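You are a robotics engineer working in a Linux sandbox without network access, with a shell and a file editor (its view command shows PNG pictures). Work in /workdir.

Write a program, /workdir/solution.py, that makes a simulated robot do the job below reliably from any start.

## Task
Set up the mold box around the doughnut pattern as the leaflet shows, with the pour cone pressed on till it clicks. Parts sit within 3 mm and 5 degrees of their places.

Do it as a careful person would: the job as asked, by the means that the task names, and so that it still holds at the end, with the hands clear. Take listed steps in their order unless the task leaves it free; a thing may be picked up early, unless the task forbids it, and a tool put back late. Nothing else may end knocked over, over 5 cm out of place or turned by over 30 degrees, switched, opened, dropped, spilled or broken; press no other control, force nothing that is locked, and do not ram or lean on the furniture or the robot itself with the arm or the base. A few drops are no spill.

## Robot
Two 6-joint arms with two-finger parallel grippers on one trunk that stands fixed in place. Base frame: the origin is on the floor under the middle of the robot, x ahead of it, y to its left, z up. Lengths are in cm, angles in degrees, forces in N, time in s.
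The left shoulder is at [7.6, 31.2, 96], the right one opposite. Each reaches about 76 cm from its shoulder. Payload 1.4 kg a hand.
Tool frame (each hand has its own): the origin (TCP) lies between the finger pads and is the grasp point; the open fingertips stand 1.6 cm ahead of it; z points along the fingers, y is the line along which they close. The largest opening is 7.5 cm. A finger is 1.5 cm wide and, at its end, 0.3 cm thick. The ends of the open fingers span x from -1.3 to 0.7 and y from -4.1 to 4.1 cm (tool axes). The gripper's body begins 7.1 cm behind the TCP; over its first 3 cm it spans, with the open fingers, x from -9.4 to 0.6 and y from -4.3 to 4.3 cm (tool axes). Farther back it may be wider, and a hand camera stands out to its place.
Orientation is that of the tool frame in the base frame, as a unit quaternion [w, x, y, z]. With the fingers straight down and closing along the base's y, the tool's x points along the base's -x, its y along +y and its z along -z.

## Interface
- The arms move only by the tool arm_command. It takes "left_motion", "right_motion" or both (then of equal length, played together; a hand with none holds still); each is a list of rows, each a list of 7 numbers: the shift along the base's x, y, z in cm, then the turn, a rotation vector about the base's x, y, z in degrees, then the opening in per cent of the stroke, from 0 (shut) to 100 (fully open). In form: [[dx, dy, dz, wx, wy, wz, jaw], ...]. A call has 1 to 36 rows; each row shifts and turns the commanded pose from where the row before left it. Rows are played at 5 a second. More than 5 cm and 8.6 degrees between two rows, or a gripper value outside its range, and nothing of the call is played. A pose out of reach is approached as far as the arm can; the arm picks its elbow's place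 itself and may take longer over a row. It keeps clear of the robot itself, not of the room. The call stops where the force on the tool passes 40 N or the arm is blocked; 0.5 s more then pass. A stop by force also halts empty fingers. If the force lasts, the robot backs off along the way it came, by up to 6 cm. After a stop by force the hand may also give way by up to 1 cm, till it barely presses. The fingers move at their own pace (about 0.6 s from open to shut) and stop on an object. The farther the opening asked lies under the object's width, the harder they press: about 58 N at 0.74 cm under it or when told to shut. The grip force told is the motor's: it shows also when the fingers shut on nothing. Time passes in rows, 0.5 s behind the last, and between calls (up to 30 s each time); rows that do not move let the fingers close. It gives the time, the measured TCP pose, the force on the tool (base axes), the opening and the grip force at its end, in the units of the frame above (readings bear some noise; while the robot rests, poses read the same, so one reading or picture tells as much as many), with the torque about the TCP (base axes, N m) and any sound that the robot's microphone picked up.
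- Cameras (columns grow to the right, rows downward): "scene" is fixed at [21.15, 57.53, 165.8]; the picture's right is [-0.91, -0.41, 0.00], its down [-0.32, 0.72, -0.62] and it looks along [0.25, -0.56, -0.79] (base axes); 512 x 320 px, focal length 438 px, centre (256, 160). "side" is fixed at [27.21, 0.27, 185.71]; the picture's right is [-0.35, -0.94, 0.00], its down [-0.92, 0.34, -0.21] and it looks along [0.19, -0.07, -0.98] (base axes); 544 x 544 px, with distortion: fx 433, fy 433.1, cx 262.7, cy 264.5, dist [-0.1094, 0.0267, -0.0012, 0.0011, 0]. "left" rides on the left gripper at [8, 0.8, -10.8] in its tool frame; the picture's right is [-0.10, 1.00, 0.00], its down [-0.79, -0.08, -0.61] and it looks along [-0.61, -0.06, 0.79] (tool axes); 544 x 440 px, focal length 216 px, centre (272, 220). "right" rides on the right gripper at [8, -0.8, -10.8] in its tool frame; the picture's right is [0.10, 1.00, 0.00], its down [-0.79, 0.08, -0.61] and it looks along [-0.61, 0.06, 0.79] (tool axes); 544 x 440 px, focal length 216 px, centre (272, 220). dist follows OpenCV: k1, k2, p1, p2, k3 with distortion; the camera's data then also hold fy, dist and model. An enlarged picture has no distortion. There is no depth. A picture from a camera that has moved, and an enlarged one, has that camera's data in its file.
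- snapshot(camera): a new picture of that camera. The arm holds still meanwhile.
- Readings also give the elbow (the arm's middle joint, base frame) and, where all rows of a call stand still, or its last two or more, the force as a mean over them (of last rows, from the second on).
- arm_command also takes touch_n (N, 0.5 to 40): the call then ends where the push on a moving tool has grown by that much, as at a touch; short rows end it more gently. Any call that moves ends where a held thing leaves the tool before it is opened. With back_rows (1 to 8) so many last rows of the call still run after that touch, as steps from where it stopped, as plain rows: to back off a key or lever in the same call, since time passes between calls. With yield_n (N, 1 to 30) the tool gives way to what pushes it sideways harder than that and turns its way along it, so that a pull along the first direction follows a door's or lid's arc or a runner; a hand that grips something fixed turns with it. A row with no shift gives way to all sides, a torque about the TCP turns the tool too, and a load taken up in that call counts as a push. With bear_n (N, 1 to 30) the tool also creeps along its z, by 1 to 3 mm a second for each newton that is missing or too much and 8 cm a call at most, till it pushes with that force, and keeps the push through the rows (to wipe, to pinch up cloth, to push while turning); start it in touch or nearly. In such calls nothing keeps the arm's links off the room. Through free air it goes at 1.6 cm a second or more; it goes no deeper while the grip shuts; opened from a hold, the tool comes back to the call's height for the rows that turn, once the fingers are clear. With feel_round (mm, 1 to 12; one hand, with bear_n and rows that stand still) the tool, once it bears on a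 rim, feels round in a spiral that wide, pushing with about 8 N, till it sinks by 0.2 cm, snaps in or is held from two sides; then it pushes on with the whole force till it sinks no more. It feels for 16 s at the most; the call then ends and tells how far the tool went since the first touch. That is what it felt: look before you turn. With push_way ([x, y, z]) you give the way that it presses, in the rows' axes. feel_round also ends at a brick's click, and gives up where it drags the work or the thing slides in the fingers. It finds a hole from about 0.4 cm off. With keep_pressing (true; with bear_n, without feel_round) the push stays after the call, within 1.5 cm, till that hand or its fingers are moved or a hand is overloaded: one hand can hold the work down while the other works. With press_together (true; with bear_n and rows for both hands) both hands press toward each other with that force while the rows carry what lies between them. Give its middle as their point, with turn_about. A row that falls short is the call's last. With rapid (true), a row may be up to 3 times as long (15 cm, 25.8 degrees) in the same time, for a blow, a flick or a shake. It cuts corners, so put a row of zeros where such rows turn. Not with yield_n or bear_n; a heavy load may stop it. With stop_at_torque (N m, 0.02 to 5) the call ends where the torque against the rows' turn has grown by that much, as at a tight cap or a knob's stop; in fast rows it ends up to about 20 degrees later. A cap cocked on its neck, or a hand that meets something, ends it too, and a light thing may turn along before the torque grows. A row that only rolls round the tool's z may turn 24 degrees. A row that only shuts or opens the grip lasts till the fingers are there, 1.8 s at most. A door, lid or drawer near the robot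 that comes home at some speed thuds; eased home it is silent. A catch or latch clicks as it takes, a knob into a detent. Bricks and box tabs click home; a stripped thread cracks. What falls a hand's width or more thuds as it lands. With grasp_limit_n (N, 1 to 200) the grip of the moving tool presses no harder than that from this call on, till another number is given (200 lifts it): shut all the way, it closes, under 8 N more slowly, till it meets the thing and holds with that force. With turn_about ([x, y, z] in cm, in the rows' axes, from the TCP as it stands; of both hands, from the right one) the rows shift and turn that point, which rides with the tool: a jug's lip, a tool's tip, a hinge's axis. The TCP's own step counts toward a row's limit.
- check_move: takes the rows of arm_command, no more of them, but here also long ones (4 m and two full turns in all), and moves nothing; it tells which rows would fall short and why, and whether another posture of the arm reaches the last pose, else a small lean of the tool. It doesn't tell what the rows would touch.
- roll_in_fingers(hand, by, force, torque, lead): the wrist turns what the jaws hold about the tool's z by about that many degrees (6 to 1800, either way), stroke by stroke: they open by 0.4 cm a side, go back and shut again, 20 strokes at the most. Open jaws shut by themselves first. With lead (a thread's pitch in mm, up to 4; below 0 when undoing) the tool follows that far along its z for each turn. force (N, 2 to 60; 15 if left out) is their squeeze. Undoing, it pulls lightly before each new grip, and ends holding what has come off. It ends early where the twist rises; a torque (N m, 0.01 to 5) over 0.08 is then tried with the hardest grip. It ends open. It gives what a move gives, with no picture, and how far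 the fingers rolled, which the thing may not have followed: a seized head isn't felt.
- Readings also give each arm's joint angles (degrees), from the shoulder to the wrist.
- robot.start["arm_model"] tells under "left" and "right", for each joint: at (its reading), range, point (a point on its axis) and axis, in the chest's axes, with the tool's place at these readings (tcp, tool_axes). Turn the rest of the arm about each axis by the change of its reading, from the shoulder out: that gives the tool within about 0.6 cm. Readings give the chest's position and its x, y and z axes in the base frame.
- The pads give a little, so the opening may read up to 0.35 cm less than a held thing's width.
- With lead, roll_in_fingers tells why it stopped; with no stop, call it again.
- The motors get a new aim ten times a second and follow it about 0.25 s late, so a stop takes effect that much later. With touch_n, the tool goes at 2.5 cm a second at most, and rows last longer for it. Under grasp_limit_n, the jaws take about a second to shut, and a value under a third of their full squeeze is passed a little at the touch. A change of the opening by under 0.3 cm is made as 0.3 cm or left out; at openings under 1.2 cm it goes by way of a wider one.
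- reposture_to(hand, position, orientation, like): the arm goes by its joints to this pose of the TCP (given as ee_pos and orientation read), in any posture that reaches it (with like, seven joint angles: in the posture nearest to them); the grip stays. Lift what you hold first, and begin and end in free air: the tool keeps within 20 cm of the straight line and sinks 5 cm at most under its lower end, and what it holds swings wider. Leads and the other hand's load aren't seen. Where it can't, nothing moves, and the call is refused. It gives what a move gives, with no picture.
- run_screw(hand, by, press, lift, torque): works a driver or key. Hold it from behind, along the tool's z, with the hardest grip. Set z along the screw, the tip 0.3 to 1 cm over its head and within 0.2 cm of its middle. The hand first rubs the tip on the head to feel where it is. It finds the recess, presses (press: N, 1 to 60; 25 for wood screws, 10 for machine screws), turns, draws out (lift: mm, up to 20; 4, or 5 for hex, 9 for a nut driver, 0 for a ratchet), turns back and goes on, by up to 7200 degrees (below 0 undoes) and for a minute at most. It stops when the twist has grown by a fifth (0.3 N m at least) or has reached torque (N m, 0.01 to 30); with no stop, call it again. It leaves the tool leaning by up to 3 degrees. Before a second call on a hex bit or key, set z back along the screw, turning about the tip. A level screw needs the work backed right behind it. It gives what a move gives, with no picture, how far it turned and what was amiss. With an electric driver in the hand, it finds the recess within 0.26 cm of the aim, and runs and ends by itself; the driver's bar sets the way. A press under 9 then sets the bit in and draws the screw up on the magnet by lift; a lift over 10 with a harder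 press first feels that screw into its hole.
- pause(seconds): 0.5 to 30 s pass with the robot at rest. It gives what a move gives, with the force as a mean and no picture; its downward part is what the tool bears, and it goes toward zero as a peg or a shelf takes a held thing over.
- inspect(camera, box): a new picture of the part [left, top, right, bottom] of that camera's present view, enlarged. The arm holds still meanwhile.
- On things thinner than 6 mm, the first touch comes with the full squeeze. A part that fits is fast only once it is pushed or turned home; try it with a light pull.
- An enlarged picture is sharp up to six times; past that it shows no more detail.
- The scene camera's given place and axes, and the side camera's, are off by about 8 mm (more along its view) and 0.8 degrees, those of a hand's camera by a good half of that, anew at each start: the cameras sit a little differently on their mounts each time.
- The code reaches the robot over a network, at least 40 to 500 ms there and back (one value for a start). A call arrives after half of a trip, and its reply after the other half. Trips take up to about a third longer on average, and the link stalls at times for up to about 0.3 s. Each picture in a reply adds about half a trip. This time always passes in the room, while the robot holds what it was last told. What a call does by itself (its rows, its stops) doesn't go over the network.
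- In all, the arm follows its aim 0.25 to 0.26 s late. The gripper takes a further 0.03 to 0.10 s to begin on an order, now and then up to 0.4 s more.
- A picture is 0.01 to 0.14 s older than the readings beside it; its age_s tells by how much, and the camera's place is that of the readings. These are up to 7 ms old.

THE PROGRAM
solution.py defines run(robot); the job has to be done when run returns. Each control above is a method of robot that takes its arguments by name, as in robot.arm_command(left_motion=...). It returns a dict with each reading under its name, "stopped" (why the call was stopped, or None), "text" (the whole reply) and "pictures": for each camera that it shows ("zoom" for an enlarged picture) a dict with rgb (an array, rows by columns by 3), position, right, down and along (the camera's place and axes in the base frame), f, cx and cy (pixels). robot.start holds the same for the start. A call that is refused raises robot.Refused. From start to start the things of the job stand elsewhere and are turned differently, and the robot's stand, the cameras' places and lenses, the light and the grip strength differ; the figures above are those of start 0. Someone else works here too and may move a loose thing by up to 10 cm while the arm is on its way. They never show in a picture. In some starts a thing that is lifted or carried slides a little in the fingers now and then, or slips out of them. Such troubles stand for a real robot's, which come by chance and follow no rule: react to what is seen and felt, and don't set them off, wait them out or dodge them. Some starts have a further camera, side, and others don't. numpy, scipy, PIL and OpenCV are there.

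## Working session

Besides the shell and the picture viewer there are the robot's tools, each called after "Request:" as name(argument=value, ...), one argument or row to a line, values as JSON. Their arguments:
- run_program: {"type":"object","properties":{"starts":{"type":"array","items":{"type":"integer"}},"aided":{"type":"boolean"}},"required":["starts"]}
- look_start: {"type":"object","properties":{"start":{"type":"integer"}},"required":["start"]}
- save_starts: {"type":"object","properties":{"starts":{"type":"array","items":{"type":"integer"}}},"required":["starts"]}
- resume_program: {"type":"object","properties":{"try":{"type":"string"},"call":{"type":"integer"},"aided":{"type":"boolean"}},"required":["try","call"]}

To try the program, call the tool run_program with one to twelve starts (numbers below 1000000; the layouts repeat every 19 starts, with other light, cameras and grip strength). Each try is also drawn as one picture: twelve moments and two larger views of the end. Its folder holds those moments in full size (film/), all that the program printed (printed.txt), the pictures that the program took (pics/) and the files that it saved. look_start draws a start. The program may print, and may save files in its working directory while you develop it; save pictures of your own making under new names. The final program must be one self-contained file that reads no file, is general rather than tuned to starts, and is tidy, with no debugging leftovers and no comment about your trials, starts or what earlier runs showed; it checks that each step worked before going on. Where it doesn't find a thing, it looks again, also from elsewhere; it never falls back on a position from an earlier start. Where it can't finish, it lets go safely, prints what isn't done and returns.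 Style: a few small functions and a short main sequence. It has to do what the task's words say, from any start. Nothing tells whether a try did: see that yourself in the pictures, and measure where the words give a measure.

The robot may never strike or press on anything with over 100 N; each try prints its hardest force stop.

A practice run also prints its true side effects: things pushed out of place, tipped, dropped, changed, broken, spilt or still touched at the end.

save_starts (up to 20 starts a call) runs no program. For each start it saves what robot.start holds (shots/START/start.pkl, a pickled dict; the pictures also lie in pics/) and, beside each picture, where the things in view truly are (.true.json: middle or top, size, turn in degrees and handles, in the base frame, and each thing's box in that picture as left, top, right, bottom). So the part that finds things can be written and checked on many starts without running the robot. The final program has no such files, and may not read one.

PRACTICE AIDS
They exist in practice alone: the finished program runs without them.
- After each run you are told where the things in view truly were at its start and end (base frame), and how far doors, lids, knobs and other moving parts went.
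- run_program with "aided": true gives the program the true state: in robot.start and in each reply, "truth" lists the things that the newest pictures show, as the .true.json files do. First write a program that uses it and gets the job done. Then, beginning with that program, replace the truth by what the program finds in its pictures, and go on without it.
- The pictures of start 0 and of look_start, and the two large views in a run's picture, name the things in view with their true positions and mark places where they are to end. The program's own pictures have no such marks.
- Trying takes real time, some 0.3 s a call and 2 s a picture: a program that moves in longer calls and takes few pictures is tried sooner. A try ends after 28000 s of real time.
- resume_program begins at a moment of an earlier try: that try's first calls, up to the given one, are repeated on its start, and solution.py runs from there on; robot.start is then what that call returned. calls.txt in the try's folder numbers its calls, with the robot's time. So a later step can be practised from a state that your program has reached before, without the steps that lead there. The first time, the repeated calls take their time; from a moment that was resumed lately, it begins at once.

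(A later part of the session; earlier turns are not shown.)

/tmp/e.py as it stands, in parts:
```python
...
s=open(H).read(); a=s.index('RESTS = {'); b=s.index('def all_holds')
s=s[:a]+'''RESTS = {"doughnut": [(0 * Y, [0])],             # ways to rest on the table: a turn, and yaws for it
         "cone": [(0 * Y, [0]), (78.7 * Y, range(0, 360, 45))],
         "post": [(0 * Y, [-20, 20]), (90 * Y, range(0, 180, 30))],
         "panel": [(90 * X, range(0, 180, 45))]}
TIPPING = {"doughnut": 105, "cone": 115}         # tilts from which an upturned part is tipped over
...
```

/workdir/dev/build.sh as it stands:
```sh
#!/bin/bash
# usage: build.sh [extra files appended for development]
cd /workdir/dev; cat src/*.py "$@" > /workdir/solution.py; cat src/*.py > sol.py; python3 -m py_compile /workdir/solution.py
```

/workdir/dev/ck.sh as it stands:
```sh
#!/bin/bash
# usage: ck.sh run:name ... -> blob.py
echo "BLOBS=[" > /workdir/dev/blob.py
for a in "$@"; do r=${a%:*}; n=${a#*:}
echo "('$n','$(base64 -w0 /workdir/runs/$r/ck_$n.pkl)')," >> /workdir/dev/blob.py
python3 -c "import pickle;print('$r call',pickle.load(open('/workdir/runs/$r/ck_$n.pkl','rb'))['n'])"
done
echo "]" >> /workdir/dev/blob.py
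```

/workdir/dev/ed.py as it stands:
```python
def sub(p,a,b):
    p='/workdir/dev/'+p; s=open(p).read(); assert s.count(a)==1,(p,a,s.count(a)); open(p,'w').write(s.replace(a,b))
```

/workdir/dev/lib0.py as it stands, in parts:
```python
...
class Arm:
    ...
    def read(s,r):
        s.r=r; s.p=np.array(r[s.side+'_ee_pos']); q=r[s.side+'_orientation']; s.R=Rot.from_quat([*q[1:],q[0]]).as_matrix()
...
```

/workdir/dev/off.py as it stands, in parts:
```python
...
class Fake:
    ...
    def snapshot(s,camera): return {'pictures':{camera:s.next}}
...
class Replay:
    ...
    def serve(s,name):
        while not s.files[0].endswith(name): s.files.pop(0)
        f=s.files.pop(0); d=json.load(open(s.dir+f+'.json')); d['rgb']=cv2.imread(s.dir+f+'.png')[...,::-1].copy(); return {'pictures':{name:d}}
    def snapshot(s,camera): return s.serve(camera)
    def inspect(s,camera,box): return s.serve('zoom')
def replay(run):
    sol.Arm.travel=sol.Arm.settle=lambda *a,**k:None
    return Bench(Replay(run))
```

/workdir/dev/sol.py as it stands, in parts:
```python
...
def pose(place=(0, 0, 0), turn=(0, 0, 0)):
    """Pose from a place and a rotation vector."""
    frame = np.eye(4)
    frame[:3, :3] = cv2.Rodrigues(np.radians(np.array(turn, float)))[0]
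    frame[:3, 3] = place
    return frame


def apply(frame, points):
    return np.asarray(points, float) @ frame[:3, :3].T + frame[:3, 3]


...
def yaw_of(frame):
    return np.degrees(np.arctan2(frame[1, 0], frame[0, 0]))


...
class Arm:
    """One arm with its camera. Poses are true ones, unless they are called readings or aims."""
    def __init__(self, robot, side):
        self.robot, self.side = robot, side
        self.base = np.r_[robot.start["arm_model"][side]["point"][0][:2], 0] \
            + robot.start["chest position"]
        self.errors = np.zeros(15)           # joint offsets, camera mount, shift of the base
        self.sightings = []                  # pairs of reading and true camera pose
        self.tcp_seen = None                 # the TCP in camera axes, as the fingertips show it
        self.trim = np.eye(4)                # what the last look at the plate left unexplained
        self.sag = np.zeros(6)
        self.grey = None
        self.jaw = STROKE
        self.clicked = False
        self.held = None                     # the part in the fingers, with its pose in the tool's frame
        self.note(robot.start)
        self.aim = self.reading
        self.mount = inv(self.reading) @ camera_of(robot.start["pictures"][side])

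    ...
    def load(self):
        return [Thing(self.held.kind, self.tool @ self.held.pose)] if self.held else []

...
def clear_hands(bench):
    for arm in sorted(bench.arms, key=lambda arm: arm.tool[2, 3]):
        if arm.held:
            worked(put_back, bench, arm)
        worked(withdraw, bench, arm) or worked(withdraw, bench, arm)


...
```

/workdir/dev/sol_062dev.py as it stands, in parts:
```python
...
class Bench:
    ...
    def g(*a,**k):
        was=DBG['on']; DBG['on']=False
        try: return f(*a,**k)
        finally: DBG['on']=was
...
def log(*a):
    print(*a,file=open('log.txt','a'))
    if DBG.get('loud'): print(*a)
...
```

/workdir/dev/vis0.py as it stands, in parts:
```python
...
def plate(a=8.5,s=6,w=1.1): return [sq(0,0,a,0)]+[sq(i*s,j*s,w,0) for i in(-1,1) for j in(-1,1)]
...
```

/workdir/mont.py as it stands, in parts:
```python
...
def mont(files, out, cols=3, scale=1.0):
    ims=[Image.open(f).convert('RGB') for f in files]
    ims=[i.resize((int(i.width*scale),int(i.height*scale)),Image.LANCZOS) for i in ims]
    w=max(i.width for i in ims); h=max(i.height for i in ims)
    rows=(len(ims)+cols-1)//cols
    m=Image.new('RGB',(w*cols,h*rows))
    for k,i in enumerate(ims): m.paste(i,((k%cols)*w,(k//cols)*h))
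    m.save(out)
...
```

Request:
resume_program(
  try="062_start116",
  call=459,
)

```text
start 116: the program ran to its end; ended at 3415 s after 771 calls; force stops 0; side effects: none; picture: runs/063_start116/film.png
truly, at the start (base frame, cm): doughnut pattern middle [42.0, -29.6, 74.9], turned 135.0 degrees; corner post middle [51.9, -33.7, 77.5], turned 177.0 degrees; corner post middle [37.6, -38.8, 77.5], turned -33.0 degrees; corner post middle [32.7, -15.4, 77.5], turned 12.0 degrees; corner post middle [46.7, -41.2, 77.5], turned -86.0 degrees; mold panel middle [57.7, 17.6, 77.3], turned -30.0 degrees; mold panel middle [56.0, 14.5, 77.3], turned -30.0 degrees; mold panel middle [54.2, 11.4, 77.3], turned -30.0 degrees; mold panel middle [52.4, 8.2, 77.3], turned -30.0 degrees; pour cone middle [64.0, -33.5, 75.8], turned -81.0 degrees; display sign middle [44.8, 46.2, 83.5], turned 180.0 degrees; sign rest middle [44.8, 46.5, 75.0], turned -90.0 degrees; letter a block middle [36.8, -51.0, 75.6], turned -90.0 degrees; letter c block middle [36.8, -58.5, 75.6], turned -90.0 degrees; tube lid middle [35.8, 56.0, 74.7], turned 180.0 degrees; tube lid middle [44.6, 56.0, 74.7], turned 180.0 degrees
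truly, at the end (base frame, cm): doughnut pattern middle [47.6, -8.9, 77.1], turned 163.0 degrees; corner post middle [41.2, -14.7, 78.3], turned 178.0 degrees; corner post middle [53.7, -3.1, 78.3], turned -2.0 degrees; corner post middle [41.7, -2.7, 78.3], turned 89.0 degrees; corner post middle [53.2, -15.2, 78.3], turned -92.0 degrees; mold panel middle [47.3, -15.0, 79.0], turned -2.0 degrees; mold panel middle [47.8, -2.9, 79.0], turned -3.0 degrees; mold panel middle [41.5, -8.8, 79.0], turned -92.0 degrees; mold panel middle [53.4, -9.1, 79.0], turned -92.0 degrees; pour cone middle [47.5, -8.9, 79.8], turned -24.0 degrees; display sign middle [44.8, 46.2, 83.5], turned 180.0 degrees; letter a block middle [36.8, -51.0, 75.6], turned -90.0 degrees; letter m block middle [45.3, -51.0, 75.6], turned -90.0 degrees; letter c block middle [36.8, -58.5, 75.6], turned -90.0 degrees; sign rest middle [44.8, 46.5, 75.0], turned -90.0 degrees; letter t block middle [45.3, -58.5, 75.6], turned -90.0 degrees
#676 Setback: the panel did not go in.
#888 Setback: the panel was not seen in its seat.
Setback: the left arm was stopped on its way.
#980 Setback: the panel is not where it was.
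#1099 Setback: no panel was found.
dev stop
```

```bash
cd /workdir/dev; grep -n "BLOBNAME" m*.py | head; cat /workdir/runs/063_start116/log.txt | cut -c1-260 | grep -v '^    align' | head -80; cat t22.out
```

```text
m1.py:23:        BLOBNAME,BLOB=min(BLOBS,key=gap)
m1.py:25:        if not BLOBNAME.startswith(('t','s')): SKIP.append(1)
  merits [0.88]
survey 3 7 [('panel', array([36.2,  6.2, 74.2]), 90)]
#541 panel l0.3 t25 a0 h-29>-3 [54. 12.]>[47. -2.]
  seen (array([ 0.08, -0.2 ,  0.08]), '0.91')
  seen (array([0.02, 0.04, 0.08]), '0.89')
  entered [ 1.46 -0.6   5.07] False
  entered [ 1.11 -0.58  5.25] False
  entered [ 1.22 -0.49  5.28] False
  entered [ 1.33 -0.53  5.15] False
  entered [ 0.54 -0.46  4.21] True
  entered [ 1.08 -0.52  5.17] False
  entered [ 1.21 -0.52  5.3 ] False
  entered [ 1.35 -0.62  5.2 ] False
  entered [ 1.23 -0.78  5.28] False
TROUBLE 676 the panel did not go in
  letgo z 75.53
  merits [0.93]
survey 1 7 [('panel', array([36.5,  6.2, 74.2]), 90)]
#773 panel l7.6 t90 a-2 h-4>7 [37.  9.]>[48. -2.] L4
  seen (array([ 0.2 , -0.28,  0.03]), '0.96')
  seen (array([ 0.07, -0.  ,  0.04]), '0.95')
  entered [ 1.12 -0.02  5.45] False
  entered [ 1.2  -0.21  5.68] False
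  entered [ 1.08 -0.16  5.45] False
  entered [ 0.98 -0.27  5.48] False
  entered [ 1.02 -0.21  5.37] False
  entered [ 0.85 -0.17  5.58] False
  entered [ 0.81 -0.14  5.02] False
  letgo z 80.46
  seated (array([ 0.  ,  0.  , -0.08]), '0.56')
TROUBLE 888 the panel was not seen in its seat
  merits [0.93]
survey 1 8 [('panel', array([57.4, 21.6, 77.7]), 170)]
#971 panel l1.6 t50 a0 h-41>-3 [58. 22.]>[ 47. -13.]
  seen (array([ 0.01,  0.59, -0.79]), '0.61')
  seen None
TROUBLE 980 the panel is not where it was
  merits [0.9, 0.99]
survey 1 8 [('panel', array([57.2, 21.6, 77.8]), 9)]
#1062 panel l3.2 t50 a0 h-41>-3 [58. 22.]>[ 47. -13.]
  seen (array([ 0.15,  0.75, -0.62]), '0.63')
  seen (array([-0.04, -0.67,  0.08]), '0.90')
  entered [-0.49  0.13  4.54] True
  letgo z 76.53
  seated (array([ 0.01, -0.08,  0.08]), '0.81')
TROUBLE 1099 no panel was found
  merits [0.94, 0.95, 0.97]
survey 1 9 []
#1181 panel l0.4 t25 a0 h-29>-93 [53. 12.]>[41. -7.]
  seen (array([-0.03,  0.11, -0.05]), '0.92')
  seen (array([ 0.02, -0.02,  0.01]), '0.91')
  entered [0.4  0.1  5.55] False
  entered [-0.03 -0.13  4.82] True
  letgo z 76.40
  seated (array([ 0.03, -0.06,  0.08]), '0.96')
062_start105 10 [8, 8] do0.2 po0.2 po0.3 po0.2 po0.0 pa0.1 pa0.1 pa0.1 pa0.2 co0.1 | pan 0.83/0.55 dou 1.00/0.09 con 1.01/0.74 pos 0.93/0.29 35s
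062_start106 10 [8, 8] do0.3 po0.1 po0.1 po0.6 po0.1 pa0.3 pa0.4 pa0.3 pa0.3 co0.4 | pan 0.63/0.50 dou 0.98/0.13 con 0.99/0.74 pos 0.92/0.29 32s
062_start107 10 [8, 8] do0.2 po0.4 po0.1 po0.1 po0.4 pa0.2 pa0.2 pa0.2 pa0.3 co0.3 | pan 0.84/0.52 dou 0.93/0.11 con 1.01/0.76 pos 0.91/0.38 30s
062_start108 10 [8, 8] do0.1 po0.1 po0.3 po0.1 po0.1 pa0.4 pa0.5 pa0.4 pa0.5 co0.3 | pan 0.81/0.56 dou 1.01/0.08 con 1.01/0.73 pos 0.86/0.30 33s
062_start109 10 [8, 8] do0.1 po0.1 po0.2 po0.1 po0.2 pa0.1 pa0.2 pa0.2 pa0.2 co0.1 | pan 0.88/0.62 dou 1.01/0.14 con 1.01/0.72 pos 0.89/0.24 34s
062_start110 10 [8, 7] do0.2 po0.3 po0.3 po0.2 po0.1 pa0.1 pa0.1 pa0.1 pa0.1 co0.3 | pan 0.88/0.56 dou 1.01/0.13 con 1.01/0.70 pos 0.91/0.28 35s
multiprocessing.pool.RemoteTraceback: 
"""
Traceback (most recent call last):
  File "/workdir/dev/t22.py", line 11, in go
    t0=time.time(); LOG.clear(); b=replay(run); b.survey(); n=int(run.split('start')[1])%19
                                                ~~~~~~~~^^
  File "/workdir/dev/sol.py", line 1174, in survey
    raise Trouble("the base plate was not found")
sol.Trouble: the base plate was not found
"""

The above exception was the direct cause of the following exception:

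Traceback (most recent call last):
  File "/workdir/dev/t22.py", line 24, in <module>
    for t in (Pool(2).imap if len(sys.argv)>2 else map)(go,sys.argv[1:]): print(t)
             ~~~~~~~~~~~~~~~~~~~~~~~~~~~~~~~~~~~~~~~~~~^^^^^^^^^^^^^^^^^
sol.Trouble: the base plate was not found
```

View /workdir/runs/063_start116/film.png

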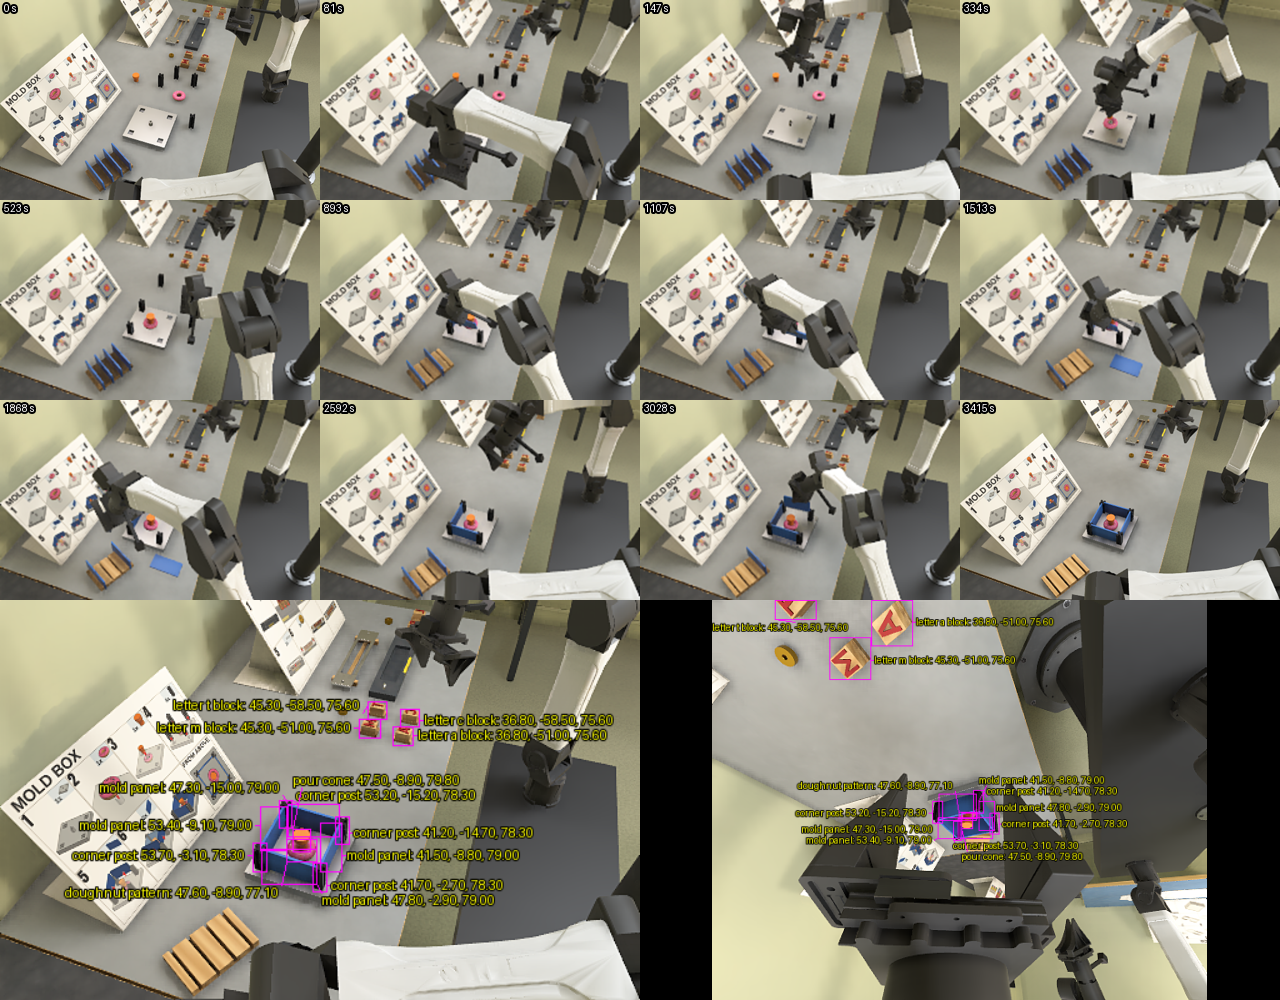

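```bash
cd /workdir/dev; python3 - <<'E'
from ed import sub
sub('m1.py','''        if not BLOBNAME.startswith(('t','s')): SKIP.append(1)
''','''        if not BLOBNAME.startswith(('t','s')): SKIP.append(1)
        for a in b.arms: a.sag=np.clip(a.sag,-2.5,2.5); a.reply=robot.start
        if BLOBNAME.startswith('t'): clear_hands(b)
''')
sub('off.py','''    def inspect(s,camera,box): return s.serve('zoom')''','''    def inspect(s,camera,box):
        if s.files[0].endswith('zoom'): s.last=s.serve('zoom')
        else: print('   (zoom reused)')
        return s.last''')
import pickle,glob,numpy as np
np.set_printoptions(precision=2,suppress=True,linewidth=200)
for f in ['/workdir/runs/062_start116/ck_t459.pkl','/workdir/runs/063_start116/ck_t676.pkl','/workdir/runs/062_start112/ck_t467.pkl','/workdir/runs/062_start111/'+sorted(glob.glob('/workdir/runs/062_start111/ck_*'))[0].split('/')[-1]]:
    d=pickle.load(open(f,'rb')); print(f)
    for a in d['arms']: print('  ',a['side'],a['tcp_seen'],np.linalg.inv(a['mount'])[:3,3],a['errors'])
E
ls /workdir/runs/062_start111/pics | grep png | head -24 | tr '\n' ' '; ls /workdir/runs/063_start116/ck_s*; OMP_NUM_THREADS=1 python3 t22.py 062_start111
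```

```text
/workdir/runs/062_start116/ck_t459.pkl
   left None [ 0.06 -0.3  13.35] [-0.18 -0.28 -1.93 -1.79  0.07 -0.39 -0.06  0.08 -0.96 -0.08  0.16  0.12 -1.89  1.78 -1.59]
   right [-0.17 -0.2  13.75] [-0.03 -0.26 13.46] [-1.13  0.17  0.7  -1.03 -1.06 -0.97  0.13 -0.01 -0.32  0.22  0.14 -0.04 -0.89  1.95  0.56]
/workdir/runs/063_start116/ck_t676.pkl
   left [-0.36  0.21 14.32] [ 0.06 -0.3  13.35] [-0.79  0.04  0.7  -4.34 -0.48 -0.79  0.39 -0.59 -0.99 -0.4  -0.02  0.05 -1.7   1.59  0.53]
   right [-0.17 -0.2  13.75] [-0.03 -0.26 13.46] [-0.88 -0.46  0.86 -0.74 -1.18 -0.75  0.11  0.   -0.32  0.29  0.2   0.01 -0.62  1.6   0.22]
/workdir/runs/062_start112/ck_t467.pkl
   left [-0.05 -0.38 13.83] [ 0.08 -0.31 13.32] [ 0.09  0.22  0.03 -4.18 -0.61  0.27  0.09  0.08 -0.51  0.    0.03  0.17 -2.71  0.99  0.43]
   right [ 0.39 -0.75 13.68] [ 0.01 -0.26 13.41] [ 0.05 -0.71  2.15  0.52 -0.99 -0.16 -0.33  0.36 -0.3  -0.49 -0.03 -0.12  0.39  1.14  0.25]
/workdir/runs/062_start111/ck_112.pkl
   left [-0.48 -0.43 12.98] [-0.07 -0.3  13.37] [ 3.74 -0.49  0.95 -5.15 -0.32  4.19  0.32  0.26  0.35  0.62  0.4   0.32 -4.85 -1.95  0.71]
   right [ 0.21 -0.6  13.17] [-0.01 -0.21 13.44] [ 3.56 -0.79  1.27  1.71 -1.14 -4.57 -0.25  0.35  0.27 -0.16  0.23  0.    1.73 -1.03 -0.19]
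000_left.png 000_right.png 000_scene.png 000_side.png 008_left.png 009_zoom.png 016_left.png 023_left.png 027_left.png 033_left.png 040_left.png 047_left.png 054_left.png 062_right.png 063_zoom.png 068_right.png 075_right.png 081_right.png 088_right.png 091_right.png 098_right.png 104_right.png 108_left.png 109_zoom.png /workdir/runs/063_start116/ck_s1100.pkl
/workdir/runs/063_start116/ck_s459.pkl
/workdir/runs/063_start116/ck_s692.pkl
/workdir/runs/063_start116/ck_s889.pkl
/workdir/runs/063_start116/ck_s890.pkl
/workdir/runs/063_start116/ck_s981.pkl
   (zoom reused)
   (zoom reused)
   (zoom reused)
062_start111 10 [8, 8] do0.2 po0.1 po0.1 po0.1 po0.1 pa0.3 pa0.3 pa0.3 pa0.3 co0.3 | pan 0.77/0.53 dou 0.99/0.32 con 0.93/0.70 pos 0.87/0.25 34s
```

```bash
cd /workdir/dev; python3 - <<'E'
import re
t=open('/workdir/runs/063_start116/replies.txt').read().split('--- ')
for b in t[1:]:
    n=int(b.split()[0]); g=lambda k:re.search(k+r': (.*)',b).group(1)
    if 552<=n<=585: print(n,g('left_ee_pos'),g('left_ft_force'),g('left_joint angles'),' '.join(l for l in b.split('\n')[1:] if not l.startswith(('left_','right','chest','clock')))[:100])
E
sed -n 3,22p /workdir/runs/063_start116/log.txt; ls /workdir/runs/063_start116/fits | grep jpg | head -30 | tr '\n' ' '; cat t40.py
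```

```text
552 [54.45, 11.15, 81.96] [-2.6, 1.9, -0.7] [20.4, 49.8, 0.0, 70.8, 35.6, 85.4, -7.8] left joints allow a turn about the tool's z of: [110.0, -130.0] 
553 [54.42, 11.48, 81.72] [1.6, -0.2, -0.3] [20.2, 50.1, 0.0, 70.6, 36.0, 85.7, -8.3] left joints allow a turn about the tool's z of: [110.0, -130.0] 
554 [54.37, 11.49, 77.64] [0.5, -0.4, 1.7] [20.3, 53.8, 0.0, 73.7, 29.4, 85.8, -8.0] left joints allow a turn about the tool's z of: [110.0, -130.0] 
555 [54.36, 11.43, 77.33] [1.5, -0.2, 0.2] [20.3, 54.2, 0.0, 73.5, 29.3, 85.9, -7.8] left joints allow a turn about the tool's z of: [110.0, -130.0] 
556 [54.4, 11.36, 77.38] [-2.0, 0.7, 0.2] [20.4, 54.3, 0.0, 73.3, 29.4, 85.9, -7.7] left joints allow a turn about the tool's z of: [110.0, -130.0] 
557 [54.42, 11.3, 78.81] [3.5, -0.5, -1.0] [20.4, 51.9, 0.0, 74.8, 29.1, 85.8, -7.7] left joints allow a turn about the tool's z of: [110.0, -130.0] 
558 [47.11, -0.87, 90.94] [3.1, -1.4, -1.0] [34.5, 34.3, 0.0, 79.8, 33.8, 91.0, 33.7] left joints allow a turn about the tool's z of: [150.0, -80.0] 
560 [48.56, -1.71, 86.93] [-4.9, 3.2, -0.5] [34.5, 40.1, 0.0, 79.6, 27.9, 91.3, 33.8] left joints allow a turn about the tool's z of: [150.0, -80.0] 
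561 [48.76, -1.65, 86.69] [0.6, -0.4, -0.6] [34.3, 40.6, 0.0, 79.3, 27.9, 91.4, 34.1] left joints allow a turn about the tool's z of: [150.0, -80.0] 
562 [48.84, -1.49, 86.4] [-1.2, 0.6, 0.6] [34.0, 41.1, 0.0, 79.1, 28.0, 90.9, 34.3] left joints allow a turn about the tool's z of: [150.0, -80.0] 
563 [48.52, -1.57, 86.0] [1.2, -0.2, -1.7] [34.0, 41.3, 0.0, 79.4, 28.1, 90.5, 35.1] left joints allow a turn about the tool's z of: [160.0, -80.0] 
566 [48.62, -1.73, 84.76] [-0.5, -0.4, 1.2] [34.0, 43.1, 0.0, 79.1, 27.2, 90.1, 35.0] left joints allow a turn about the tool's z of: [160.0, -80.0] 
567 [48.64, -1.82, 84.5] [-1.2, 1.4, -0.3] [34.0, 43.6, 0.0, 78.7, 27.3, 89.8, 35.0] left joints allow a turn about the tool's z of: [160.0, -80.0] 
568 [48.6, -1.83, 84.48] [1.0, 0.3, 1.0] [34.1, 43.9, 0.0, 78.1, 28.1, 90.0, 35.0] left joints allow a turn about the tool's z of: [160.0, -80.0] 
569 [48.68, -2.04, 84.35] [-0.8, 1.7, 0.6] [34.1, 44.3, 0.0, 77.9, 27.8, 89.7, 35.0] left joints allow a turn about the tool's z of: [160.0, -80.0] 
570 [49.39, -2.14, 84.01] [-4.4, 3.1, 3.2] [33.8, 44.7, 0.0, 78.7, 24.9, 89.8, 34.8] left joints allow a turn about the tool's z of: [160.0, -80.0] 
571 [49.49, -2.64, 84.08] [0.5, -2.1, 12.7] [39.2, 53.2, 0.0, 60.3, 42.7, 105.5, 32.2] left joints allow a turn about the tool's z of: [150.0, -80.0] 
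572 [49.69, -2.62, 84.45] [-2.6, 1.7, -2.5] [39.1, 51.0, 0.0, 64.0, 38.7, 105.4, 30.9] left joints allow a turn about the tool's z of: [150.0, -80.0] 
573 [48.73, -1.67, 85.42] [3.7, -2.3, -0.6] [33.9, 43.9, 0.0, 75.6, 31.3, 90.2, 34.6] left joints allow a turn about the tool's z of: [160.0, -80.0] 
574 [48.59, -1.68, 85.45] [2.0, -1.7, 0.1] [33.9, 43.4, 0.0, 76.4, 30.8, 89.8, 34.8] left joints allow a turn about the tool's z of: [160.0, -80.0] 
575 [48.58, -1.77, 85.46] [-1.2, 1.0, -0.2] [34.0, 43.4, 0.0, 76.6, 30.5, 89.9, 35.0] left joints allow a turn about the tool's z of: [160.0, -80.0] 
576 [48.63, -1.74, 85.43] [2.0, -1.5, -0.1] [33.9, 43.6, 0.0, 76.1, 30.9, 89.9, 35.1] left joints allow a turn about the tool's z of: [160.0, -80.0] 
579 [48.55, -1.74, 84.42] [1.5, -0.7, 5.0] [33.8, 43.9, 0.0, 78.2, 28.2, 89.6, 35.1] left joints allow a turn about the tool's z of: [160.0, -80.0] 
580 [48.66, -1.7, 84.29] [0.4, -0.7, 0.8] [33.8, 43.9, 0.0, 78.7, 27.4, 89.7, 34.8] left joints allow a turn about the tool's z of: [160.0, -80.0] 
581 [48.72, -1.6, 84.33] [-3.1, 2.7, -0.2] [33.7, 44.1, 0.0, 78.1, 28.0, 89.5, 34.3] left joints allow a turn about the tool's z of: [150.0, -80.0] 
582 [48.67, -1.62, 84.29] [2.6, -0.8, 2.2] [33.7, 44.0, 0.0, 78.4, 27.8, 89.8, 34.9] left joints allow a turn about the tool's z of: [160.0, -80.0] 
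583 [48.96, -1.72, 84.09] [-5.1, 3.9, 6.2] [33.7, 44.1, 0.0, 79.2, 25.9, 89.6, 34.4] left joints allow a turn about the tool's z of: [160.0, -80.0] 
584 [49.15, -2.33, 84.29] [-3.8, -0.1, 14.3] [39.1, 53.5, 0.0, 58.8, 45.2, 105.4, 32.0] left joints allow a turn about the tool's z of: [150.0, -80.0] 
585 [49.39, -2.31, 84.47] [-1.4, 1.6, -1.6] [39.0, 51.4, 0.0, 62.8, 41.0, 105.4, 30.7] left joints allow a turn about the tool's z of: [150.0, -80.0] 
#541 panel l0.3 t25 a0 h-29>-3 [54. 12.]>[47. -2.]
  seen (array([ 0.08, -0.2 ,  0.08]), '0.91')
  seen (array([0.02, 0.04, 0.08]), '0.89')
    align set_in 0.3 [-0.2 -0.  -0.2  0.   0.  -0.2]
    align take_aim 0.12 [ 0.2  0.2 -0.   0.1 -0.1  0.2]
  entered [ 1.46 -0.6   5.07] False
    align take_aim 0.12 [-0.2 -0.2  0.  -0.2  0.1 -0.1]
  entered [ 1.11 -0.58  5.25] False
    align take_aim 0.12 [ 0.  0.  0. -0. -0.  0.]
  entered [ 1.22 -0.49  5.28] False
    align take_aim 0.12 [ 0.1  0.1 -0.   0.  -0.   0.1]
  entered [ 1.33 -0.53  5.15] False
    align take_aim 0.12 [ 0.   0.   0.  -0.  -0.   0.1]
  entered [ 0.54 -0.46  4.21] True
    align take_aim 0.12 [-0.1 -0.  -0.   0.   0.1 -0.1]
  entered [ 1.08 -0.52  5.17] False
    align take_aim 0.12 [ 0.  -0.   0.1 -0.1  0.  -0. ]
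  entered [ 1.21 -0.52  5.3 ] False
    align take_aim 0.12 [ 0.1  0.1  0.   0.  -0.   0. ]
  entered [ 1.35 -0.62  5.2 ] False
001_fingertips.jpg 002_plate.jpg 003_panel.jpg 004_plate.jpg 005_panel.jpg 006_plate.jpg 007_plate.jpg 008_panel.jpg 009_plate.jpg 010_panel.jpg 011_plate.jpg 012_panel.jpg 013_plate.jpg 014_panel.jpg 015_plate.jpg 016_panel.jpg 017_plate.jpg 018_panel.jpg 019_plate.jpg 020_panel.jpg 021_plate.jpg 022_panel.jpg 023_plate.jpg 024_panel.jpg 025_plate.jpg 026_panel.jpg 027_plate.jpg 028_panel.jpg 029_plate.jpg 030_panel.jpg # the pictures just before given calls: t40.py run:call[:count] ...
import sys,glob,os
sys.path.insert(0,'/workdir'); from mont import mont
F=[]
for a in sys.argv[1:]:
    run,n,*c=a.split(':'); n=int(n); c=int(c[0]) if c else 2
    calls=[l.split() for l in open(f'/workdir/runs/{run}/calls.txt')]
    k=sum(x[-1] in('snapshot','inspect') for x in calls[:n])
    files=sorted(glob.glob(f'/workdir/runs/{run}/pics/*.png'),key=lambda f:int(os.path.basename(f).split('_')[0]))
    files=[f for f in files if not os.path.basename(f).startswith('000')]
    F+=files[k-c:k]
print([f[14:] for f in F]); mont(F,'/workdir/pics/a.png',4,float(os.environ.get('S',.65)))
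```

```bash
cd /workdir/dev; R=/workdir/runs/063_start116/fits; python3 -c "
import sys; sys.path.insert(0,'/workdir'); from mont import mont
mont(['$R/'+f+'.jpg' for f in '001_fingertips 006_plate 007_plate 008_panel 009_plate 010_panel'.split()],'/workdir/pics/a.png',3,1.0)"
```

```text
(no output)
```

View /workdir/pics/a.png

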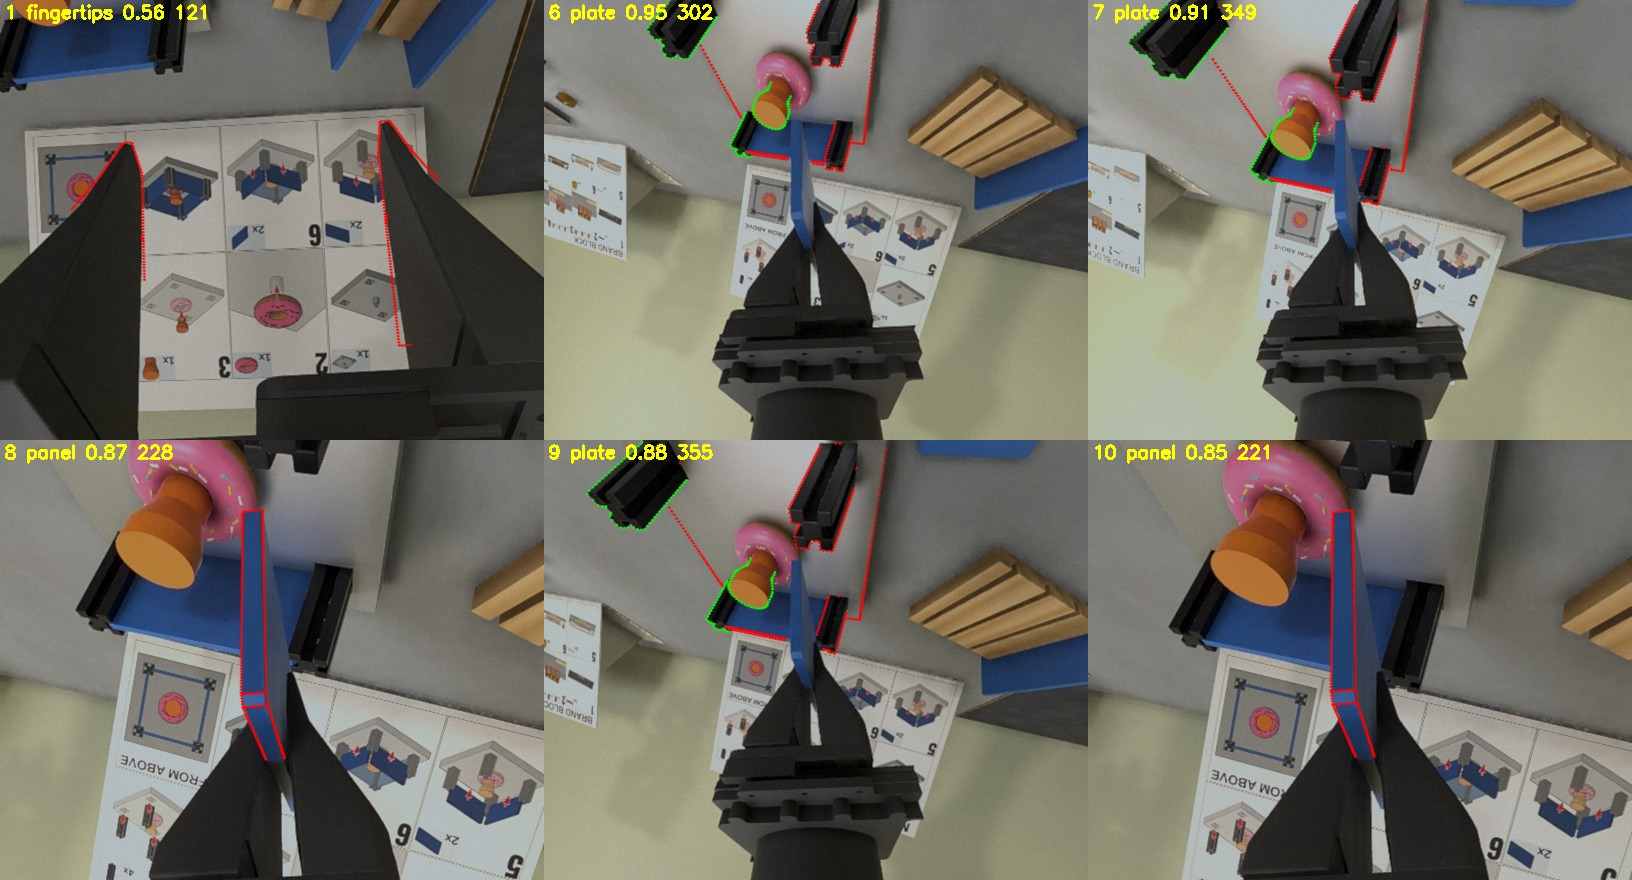

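```bash
cd /workdir/dev; grep -n '^#' /workdir/runs/062_start116/log.txt | cut -c1-100; cat m10.py | head -30; cat > m14.py <<'E'

def truth_now(arm,tag):
    r=arm.robot.r.snapshot(camera='scene'); T=r['truth']; T=T['things'] if isinstance(T,dict) else T
    b=BENCH[0]; posts=np.array([t['centre'] for t in T if t['name']=='corner post'])
    if len(posts)==4: DBG['posts']=posts
    posts=DBG.get('posts')
    if posts is None: return log('   no posts',[t['name'] for t in T])
    c=posts.mean(0); z=(posts-c)@[1,1j,0]; yaw=np.degrees(np.angle(-(z**4).sum()))/4
    P=pose([c[0],c[1],76.2],Z*yaw); h=arm.load[0]; hb=inv(b.plate.pose)@h.pose; mb=apply(inv(b.plate.pose),h.middle)
    pan=[t for t in T if t['name']=='mold panel']; t=min(pan,key=lambda t:norm(apply(inv(P),t['centre'])-mb))
    log('   TRUTH',tag,'believed',mb.round(2),'zaxis',hb[:3,2].round(3),'yaw %.1f'%yaw_of(hb),'true',apply(inv(P),t['centre']).round(2),'yaw',t['yaw']-yaw,{k:v for k,v in t.items() if k not in('centre','name','box','yaw')},'posts',apply(inv(P),posts)[:,:2].round(2).tolist() if tag=='aim' else '')
BENCH=[None]; _ta=take_aim
def take_aim(b,arm,frame):
    BENCH[0]=b; _ta(b,arm,frame); truth_now(arm,'aim'); DBG['aims']=DBG.get('aims',0)+1
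    if DBG['aims']>3: raise SystemExit
_g=Arm.guide
def guide(s,*st,**k):
    if len(st)>3: truth_now(s,'start')
    r=_g(s,*st,**k)
    if len(st)>3: truth_now(s,'entered')
    return r
Arm.guide=guide
_run2=run
def run(robot):
    global SKIP
    class L(list):
        def append(s,x): pass
    SKIP=L(); _run2(robot)
E
```

```text
3:#81 doughnut r0.9 t15 a-0 h-0>29 [ 41. -28.]>[47. -8.]
11:#109 cone r0.7 t30 a-0 h-30>29 [ 63. -33.]>[47. -8.]
20:#139 post r0.6 t45 a0 h-30>-1 [ 37. -38.]>[54. -2.]
30:#169 post r0.3 t50 a0 h2>-1 [ 46. -40.]>[ 53. -14.]
39:#199 post l0.5 t50 a0 h-77>-1 [ 32. -14.]>[42. -2.]
47:#233 post r0.2 t50 a0 h-4>-1 [ 51. -33.]>[ 41. -14.]
57:#265 panel l5.7 t55 a-4 h-30>-91 [52. 10.]>[53. -8.] L4
69:#327 panel l0.6 t25 a0 h-30>-1 [56. 16.]>[48. -2.]
99:#556 panel l0.7 t35 a0 h-29>-3 [54. 12.]>[48. -2.]
107:#591 panel r8.3 t90 a2 h-1>-23 [36.  3.]>[ 47. -14.] L4
116:#625 panel l0.4 t25 a0 h-29>-93 [58. 19.]>[41. -7.]
def edge3(side, rest, end):
    def leaning(lean, inset, depth, pitch, along):
        corner = np.array([end * 5.25, side * PANEL_THICKNESS / 2, 0])
        return (pose([end * (5.25 + along), side * (0.31 - inset), HEIGHT["panel"] - depth], -X * side * lean)
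                @ pose(turn=Y * end * pitch) @ pose(-corner))
    return [(0, leaning(17, 0.4, -0.6, 4, -0.25), (0, 0, 0)),
            (5, leaning(17, 0.4, 0.1, 4, -0.25), (0, 0, -0.3)),
            (5, leaning(17, 0.4, 0.2, 4, -0.25), (0, 0, -2.2)),
            (12, leaning(17, 0, 0.25, 4, -0.25), (0, 1.2 * side, -2.8)),
            (8, leaning(17, 0.1, 0.25, 3, 0.3), (1.5 * end, 0.6 * side, -2.8)),
            (10, leaning(17, 0.4, 0.2, 0, 0.3), (1.5 * end, -0.6 * side, -3)),
            (12, leaning(17, 0, 0.3, -0.5, 0.2), (1 * end, 1.4 * side, -3.2)),
            (14, leaning(rest, 0.06, 0.55, 0, 0), (0, 0.4 * side, -3.5))]
def true_off(arm,seat,b):
    r=arm.robot.snapshot(camera=arm.side); P=[t for t in r['truth'] if t['name']=='mold panel']
    if not P: return None
    t=max(P,key=lambda t:t['centre'][2]); return '%s %s %s'%(t['centre'],t['yaw'],t['tilt'])
def set_in(bench, arm, seat, stages, last):
    kind=arm.held.kind
    side=1 if stages[0][1][1,2]>0 else -1
    above = raised(seat @ stages[0][1], 1.3)
    arm.travel(raised(arm.carrying(above), 2) @ pose(-3 * Z))
    picture = arm.look(); bench.align(arm, picture)
    for dx in (0,0.25,-0.25,0.5,-0.5,0):
      for name,S in (('old',edge_first(side,round(tilt_of(last)))),('e+',edge3(side,round(tilt_of(last)),1))):
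        take_aim(bench, arm, above)
        stage = enter(arm, seat @ pose(X*dx), S)
        o=offset_from(arm, seat); t1=true_off(arm,seat,bench)
        print(name,dx,o.round(2),t1,arm.reply[arm.side+'_ft_force'][2])
        arm.move(raised(arm.tool, max(1.2, above[2, 3] - arm.load[0].place[2] - 1)), pace=0.5)
```

```bash
cd /workdir/dev; ./ck.sh 062_start116:327; ./build.sh debug.py m2.py blob.py m1.py m14.py
```

```text
062_start116 call 327
```

Request:
resume_program(
  try="062_start116",
  call=327,
  aided=true,
)

```text
start 116: the program ran to its end; ended at 1604 s after 286 calls; force stops 0; side effects: mold wall1 is still touched; picture: runs/064_start116/film.png
truly, at the start (base frame, cm): doughnut pattern middle [42.0, -29.6, 74.9], turned 135.0 degrees; corner post middle [51.9, -33.7, 77.5], turned 177.0 degrees; corner post middle [37.6, -38.8, 77.5], turned -33.0 degrees; corner post middle [32.7, -15.4, 77.5], turned 12.0 degrees; corner post middle [46.7, -41.2, 77.5], turned -86.0 degrees; mold panel middle [57.7, 17.6, 77.3], turned -30.0 degrees; mold panel middle [56.0, 14.5, 77.3], turned -30.0 degrees; mold panel middle [54.2, 11.4, 77.3], turned -30.0 degrees; mold panel middle [52.4, 8.2, 77.3], turned -30.0 degrees; pour cone middle [64.0, -33.5, 75.8], turned -81.0 degrees; display sign middle [44.8, 46.2, 83.5], turned 180.0 degrees; sign rest middle [44.8, 46.5, 75.0], turned -90.0 degrees; letter a block middle [36.8, -51.0, 75.6], turned -90.0 degrees; letter c block middle [36.8, -58.5, 75.6], turned -90.0 degrees; tube lid middle [35.8, 56.0, 74.7], turned 180.0 degrees; tube lid middle [44.6, 56.0, 74.7], turned 180.0 degrees
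truly, at the end (base frame, cm): doughnut pattern middle [47.9, -9.6, 77.1], turned 165.0 degrees; corner post middle [41.8, -15.5, 78.3], turned 180.0 degrees; corner post middle [53.8, -3.5, 78.3], turned 0.0 degrees; corner post middle [41.8, -3.5, 78.3], turned 90.0 degrees; corner post middle [53.8, -15.5, 78.3], turned -90.0 degrees; mold panel middle [47.7, -3.5, 79.0], turned 0.0 degrees; mold panel middle [41.6, -9.6, 86.2], turned -90.0 degrees; mold panel middle [47.9, -15.5, 79.0], turned 0.0 degrees; mold panel middle [53.8, -9.4, 79.0], turned -90.0 degrees; pour cone middle [47.8, -9.5, 79.8], turned -22.0 degrees; mold base middle [47.8, -9.5, 76.5], turned -90.0 degrees; letter a block middle [36.8, -51.0, 75.6], turned -90.0 degrees; slotted block middle [55.0, 13.0, 74.8], turned -118.0 degrees; letter m block middle [45.3, -51.0, 75.6], turned -90.0 degrees; letter c block middle [36.8, -58.5, 75.6], turned -90.0 degrees; letter t block middle [45.3, -58.5, 75.6], turned -90.0 degrees
#486 Setback: the panel was not seen in its seat.
dev stop
```

```bash
cd /workdir/dev; cut -c1-250 /workdir/runs/064_start116/log.txt
```

```text
  merits [0.87]
survey 3 7 []
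#409 panel l0.6 t25 a0 h-30>-1 [58. 19.]>[48. -2.]
  seen (array([ 0.12, -0.44,  0.08]), '0.91')
  seen (array([ 0.14, -0.07, -0.09]), '0.92')
    align set_in 0.3 [-0.2  0.  -0.3  0.2  0.1  0. ]
    align take_aim 0.12 [ 0.2  0.1  0.   0.1 -0.2  0.2]
   TRUTH aim believed [-0.23  6.74  9.75] zaxis [-0.01  0.29  0.96] yaw 0.3 true [-0.21  6.72  9.7 ] yaw 0.11886919341926083 {'size': [10.9, 0.5, 5.6], 'tilt': 17, 'foot_top_z': [83.1, 88.6]} posts [[-5.99, -5.99], [5.99, 5.94], [-6.01, 6.01], [6.01,
   TRUTH start believed [-0.2   6.68  8.46] zaxis [0.01 0.28 0.96] yaw -0.1 true [-0.21  6.62  8.3 ] yaw 0.11986391181176176 {'size': [10.9, 0.5, 5.6], 'tilt': 17, 'foot_top_z': [81.7, 87.3]} posts 
   TRUTH entered believed [-0.36  6.1   7.36] zaxis [-0. -0.  1.] yaw -0.4 true [-0.29  6.1   7.2 ] yaw 0.12081320233471574 {'size': [10.9, 0.5, 5.6], 'tilt': 0, 'foot_top_z': [80.6, 86.2]} posts 
  entered [-0.36  0.11  4.56] True
  letgo z 76.31
  seated (array([-0.02, -0.02, -0.02]), '0.77')
#448 panel l2.7 t55 a0 h-30>-1 [54. 13.]>[ 47. -14.]
  seen (array([ 0.04, -0.16, -0.01]), '0.86')
  seen (array([ 0.08, -0.07, -0.01]), '0.88')
    align set_in 0.3 [-0.1 -0.  -0.3  0.3 -0.2 -0.4]
    align take_aim 0.12 [-0.1 -0.  -0.   0.1  0.  -0. ]
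   TRUTH aim believed [-0.14 -5.31  9.55] zaxis [-0.01  0.29  0.95] yaw 0.5 true [-0.19 -5.28  9.5 ] yaw 0.11986391181176176 {'size': [10.9, 0.5, 5.6], 'tilt': 17, 'foot_top_z': [83.0, 88.5]} posts [[-5.99, -5.99], [5.99, 6.04], [-6.01, 6.01], [6.01,
   TRUTH start believed [ 0.05 -5.67  9.24] zaxis [-0.01  0.29  0.95] yaw 0.1 true [ 0.21 -5.47  9.2 ] yaw 0.11986391181176176 {'size': [10.9, 0.5, 5.6], 'tilt': 17, 'foot_top_z': [82.6, 88.1]} posts 
   TRUTH entered believed [-0.4  -5.86  7.33] zaxis [0.01 0.01 1.  ] yaw -0.3 true [-0.23 -5.75  7.2 ] yaw 0.2447636021059135 {'size': [10.9, 0.5, 5.6], 'tilt': 2, 'foot_top_z': [80.5, 86.4]} posts 
  entered [-0.43  0.11  4.53] True
  letgo z 76.32
  seated None
TROUBLE 486 the panel was not seen in its seat
  merits [0.9, 0.96]
survey 1 9 []
#568 panel l0.5 t25 a0 h-30>-91 [56. 16.]>[41. -8.]
  seen (array([-0.2 ,  0.03, -0.  ]), '0.91')
  seen (array([0.  , 0.05, 0.07]), '0.89')
    align set_in 0.3 [-0.1 -0.1 -0.2  0.2  0.5  0. ]
    align take_aim 0.12 [ 0.1 -0.   0.   0.1 -0.1  0. ]
   TRUTH aim believed [-6.38  0.24  9.82] zaxis [-0.29  0.01  0.96] yaw -90.1 true [-6.4  0.1  9.6] yaw -90.0 {'size': [10.9, 0.5, 5.6], 'tilt': 17, 'foot_top_z': [83.1, 88.6]} posts [[-6.0, -6.0], [6.0, 6.0], [-6.0, 6.0], [6.0, -6.0]]
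   TRUTH start believed [-6.59  0.18  8.86] zaxis [-0.29 -0.    0.96] yaw -89.9 true [-6.3  0.2  8.7] yaw -89.0 {'size': [10.9, 0.5, 5.6], 'tilt': 17, 'foot_top_z': [82.0, 87.7]} posts 
   TRUTH entered believed [-5.92 -0.32  8.32] zaxis [-0.01  0.02  1.  ] yaw -89.9 true [-5.6 -0.4  8.3] yaw -89.0 {'size': [10.9, 0.5, 5.6], 'tilt': 1, 'foot_top_z': [81.6, 87.4]} posts 
  entered [0.38 0.1  5.52] False
    align take_aim 0.12 [0.  0.  0.  0.1 0.  0. ]
   TRUTH aim believed [-6.24 -0.03 10.22] zaxis [-0.29  0.    0.96] yaw -90.0 true [-6.2 -0.1 10. ] yaw -90.0 {'size': [10.9, 0.5, 5.6], 'tilt': 17, 'foot_top_z': [83.4, 89.0]} posts [[-6.0, -6.0], [6.0, 6.0], [-6.0, 6.0], [6.0, -6.0]]
```

```bash
cd /workdir/dev; ./ck.sh 063_start116:s459; ./build.sh debug.py m2.py blob.py m1.py m14.py
```

```text
063_start116 call 459
```

Request:
resume_program(
  try="062_start116",
  call=459,
  aided=true,
)

```text
start 116: the program ran to its end; ended at 1590 s after 155 calls; force stops 0; side effects: mold wall0 is still touched; picture: runs/065_start116/film.png
truly, at the start (base frame, cm): doughnut pattern middle [42.0, -29.6, 74.9], turned 135.0 degrees; corner post middle [51.9, -33.7, 77.5], turned 177.0 degrees; corner post middle [37.6, -38.8, 77.5], turned -33.0 degrees; corner post middle [32.7, -15.4, 77.5], turned 12.0 degrees; corner post middle [46.7, -41.2, 77.5], turned -86.0 degrees; mold panel middle [57.7, 17.6, 77.3], turned -30.0 degrees; mold panel middle [56.0, 14.5, 77.3], turned -30.0 degrees; mold panel middle [54.2, 11.4, 77.3], turned -30.0 degrees; mold panel middle [52.4, 8.2, 77.3], turned -30.0 degrees; pour cone middle [64.0, -33.5, 75.8], turned -81.0 degrees; display sign middle [44.8, 46.2, 83.5], turned 180.0 degrees; sign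 rest middle [44.8, 46.5, 75.0], turned -90.0 degrees; letter a block middle [36.8, -51.0, 75.6], turned -90.0 degrees; letter c block middle [36.8, -58.5, 75.6], turned -90.0 degrees; tube lid middle [35.8, 56.0, 74.7], turned 180.0 degrees; tube lid middle [44.6, 56.0, 74.7], turned 180.0 degrees
truly, at the end (base frame, cm): doughnut pattern middle [47.6, -8.9, 77.1], turned 163.0 degrees; corner post middle [41.2, -14.7, 78.3], turned 178.0 degrees; corner post middle [53.7, -3.2, 78.3], turned -2.0 degrees; corner post middle [41.7, -2.7, 78.3], turned 88.0 degrees; corner post middle [53.2, -15.2, 78.3], turned -92.0 degrees; mold panel middle [48.1, -2.4, 85.5], turned -2.0 degrees; mold panel middle [36.7, 4.6, 74.2], turned -3.0 degrees; mold panel middle [53.9, 11.0, 77.3], turned -29.0 degrees; mold panel middle [53.4, -9.2, 79.0], turned -93.0 degrees; pour cone middle [47.5, -8.9, 79.8], turned -24.0 degrees; mold base middle [47.5, -8.9, 76.5], turned -92.0 degrees; slotted block middle [54.7, 12.5, 74.8], turned -119.0 degrees; letter a block middle [36.8, -51.0, 75.6], turned -90.0 degrees; leaflet middle [79.4, -4.9, 87.3], turned -96.0 degrees; letter c block middle [36.8, -58.5, 75.6], turned -90.0 degrees; letter m block middle [45.3, -51.0, 75.6], turned -90.0 degrees
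dev stop
```

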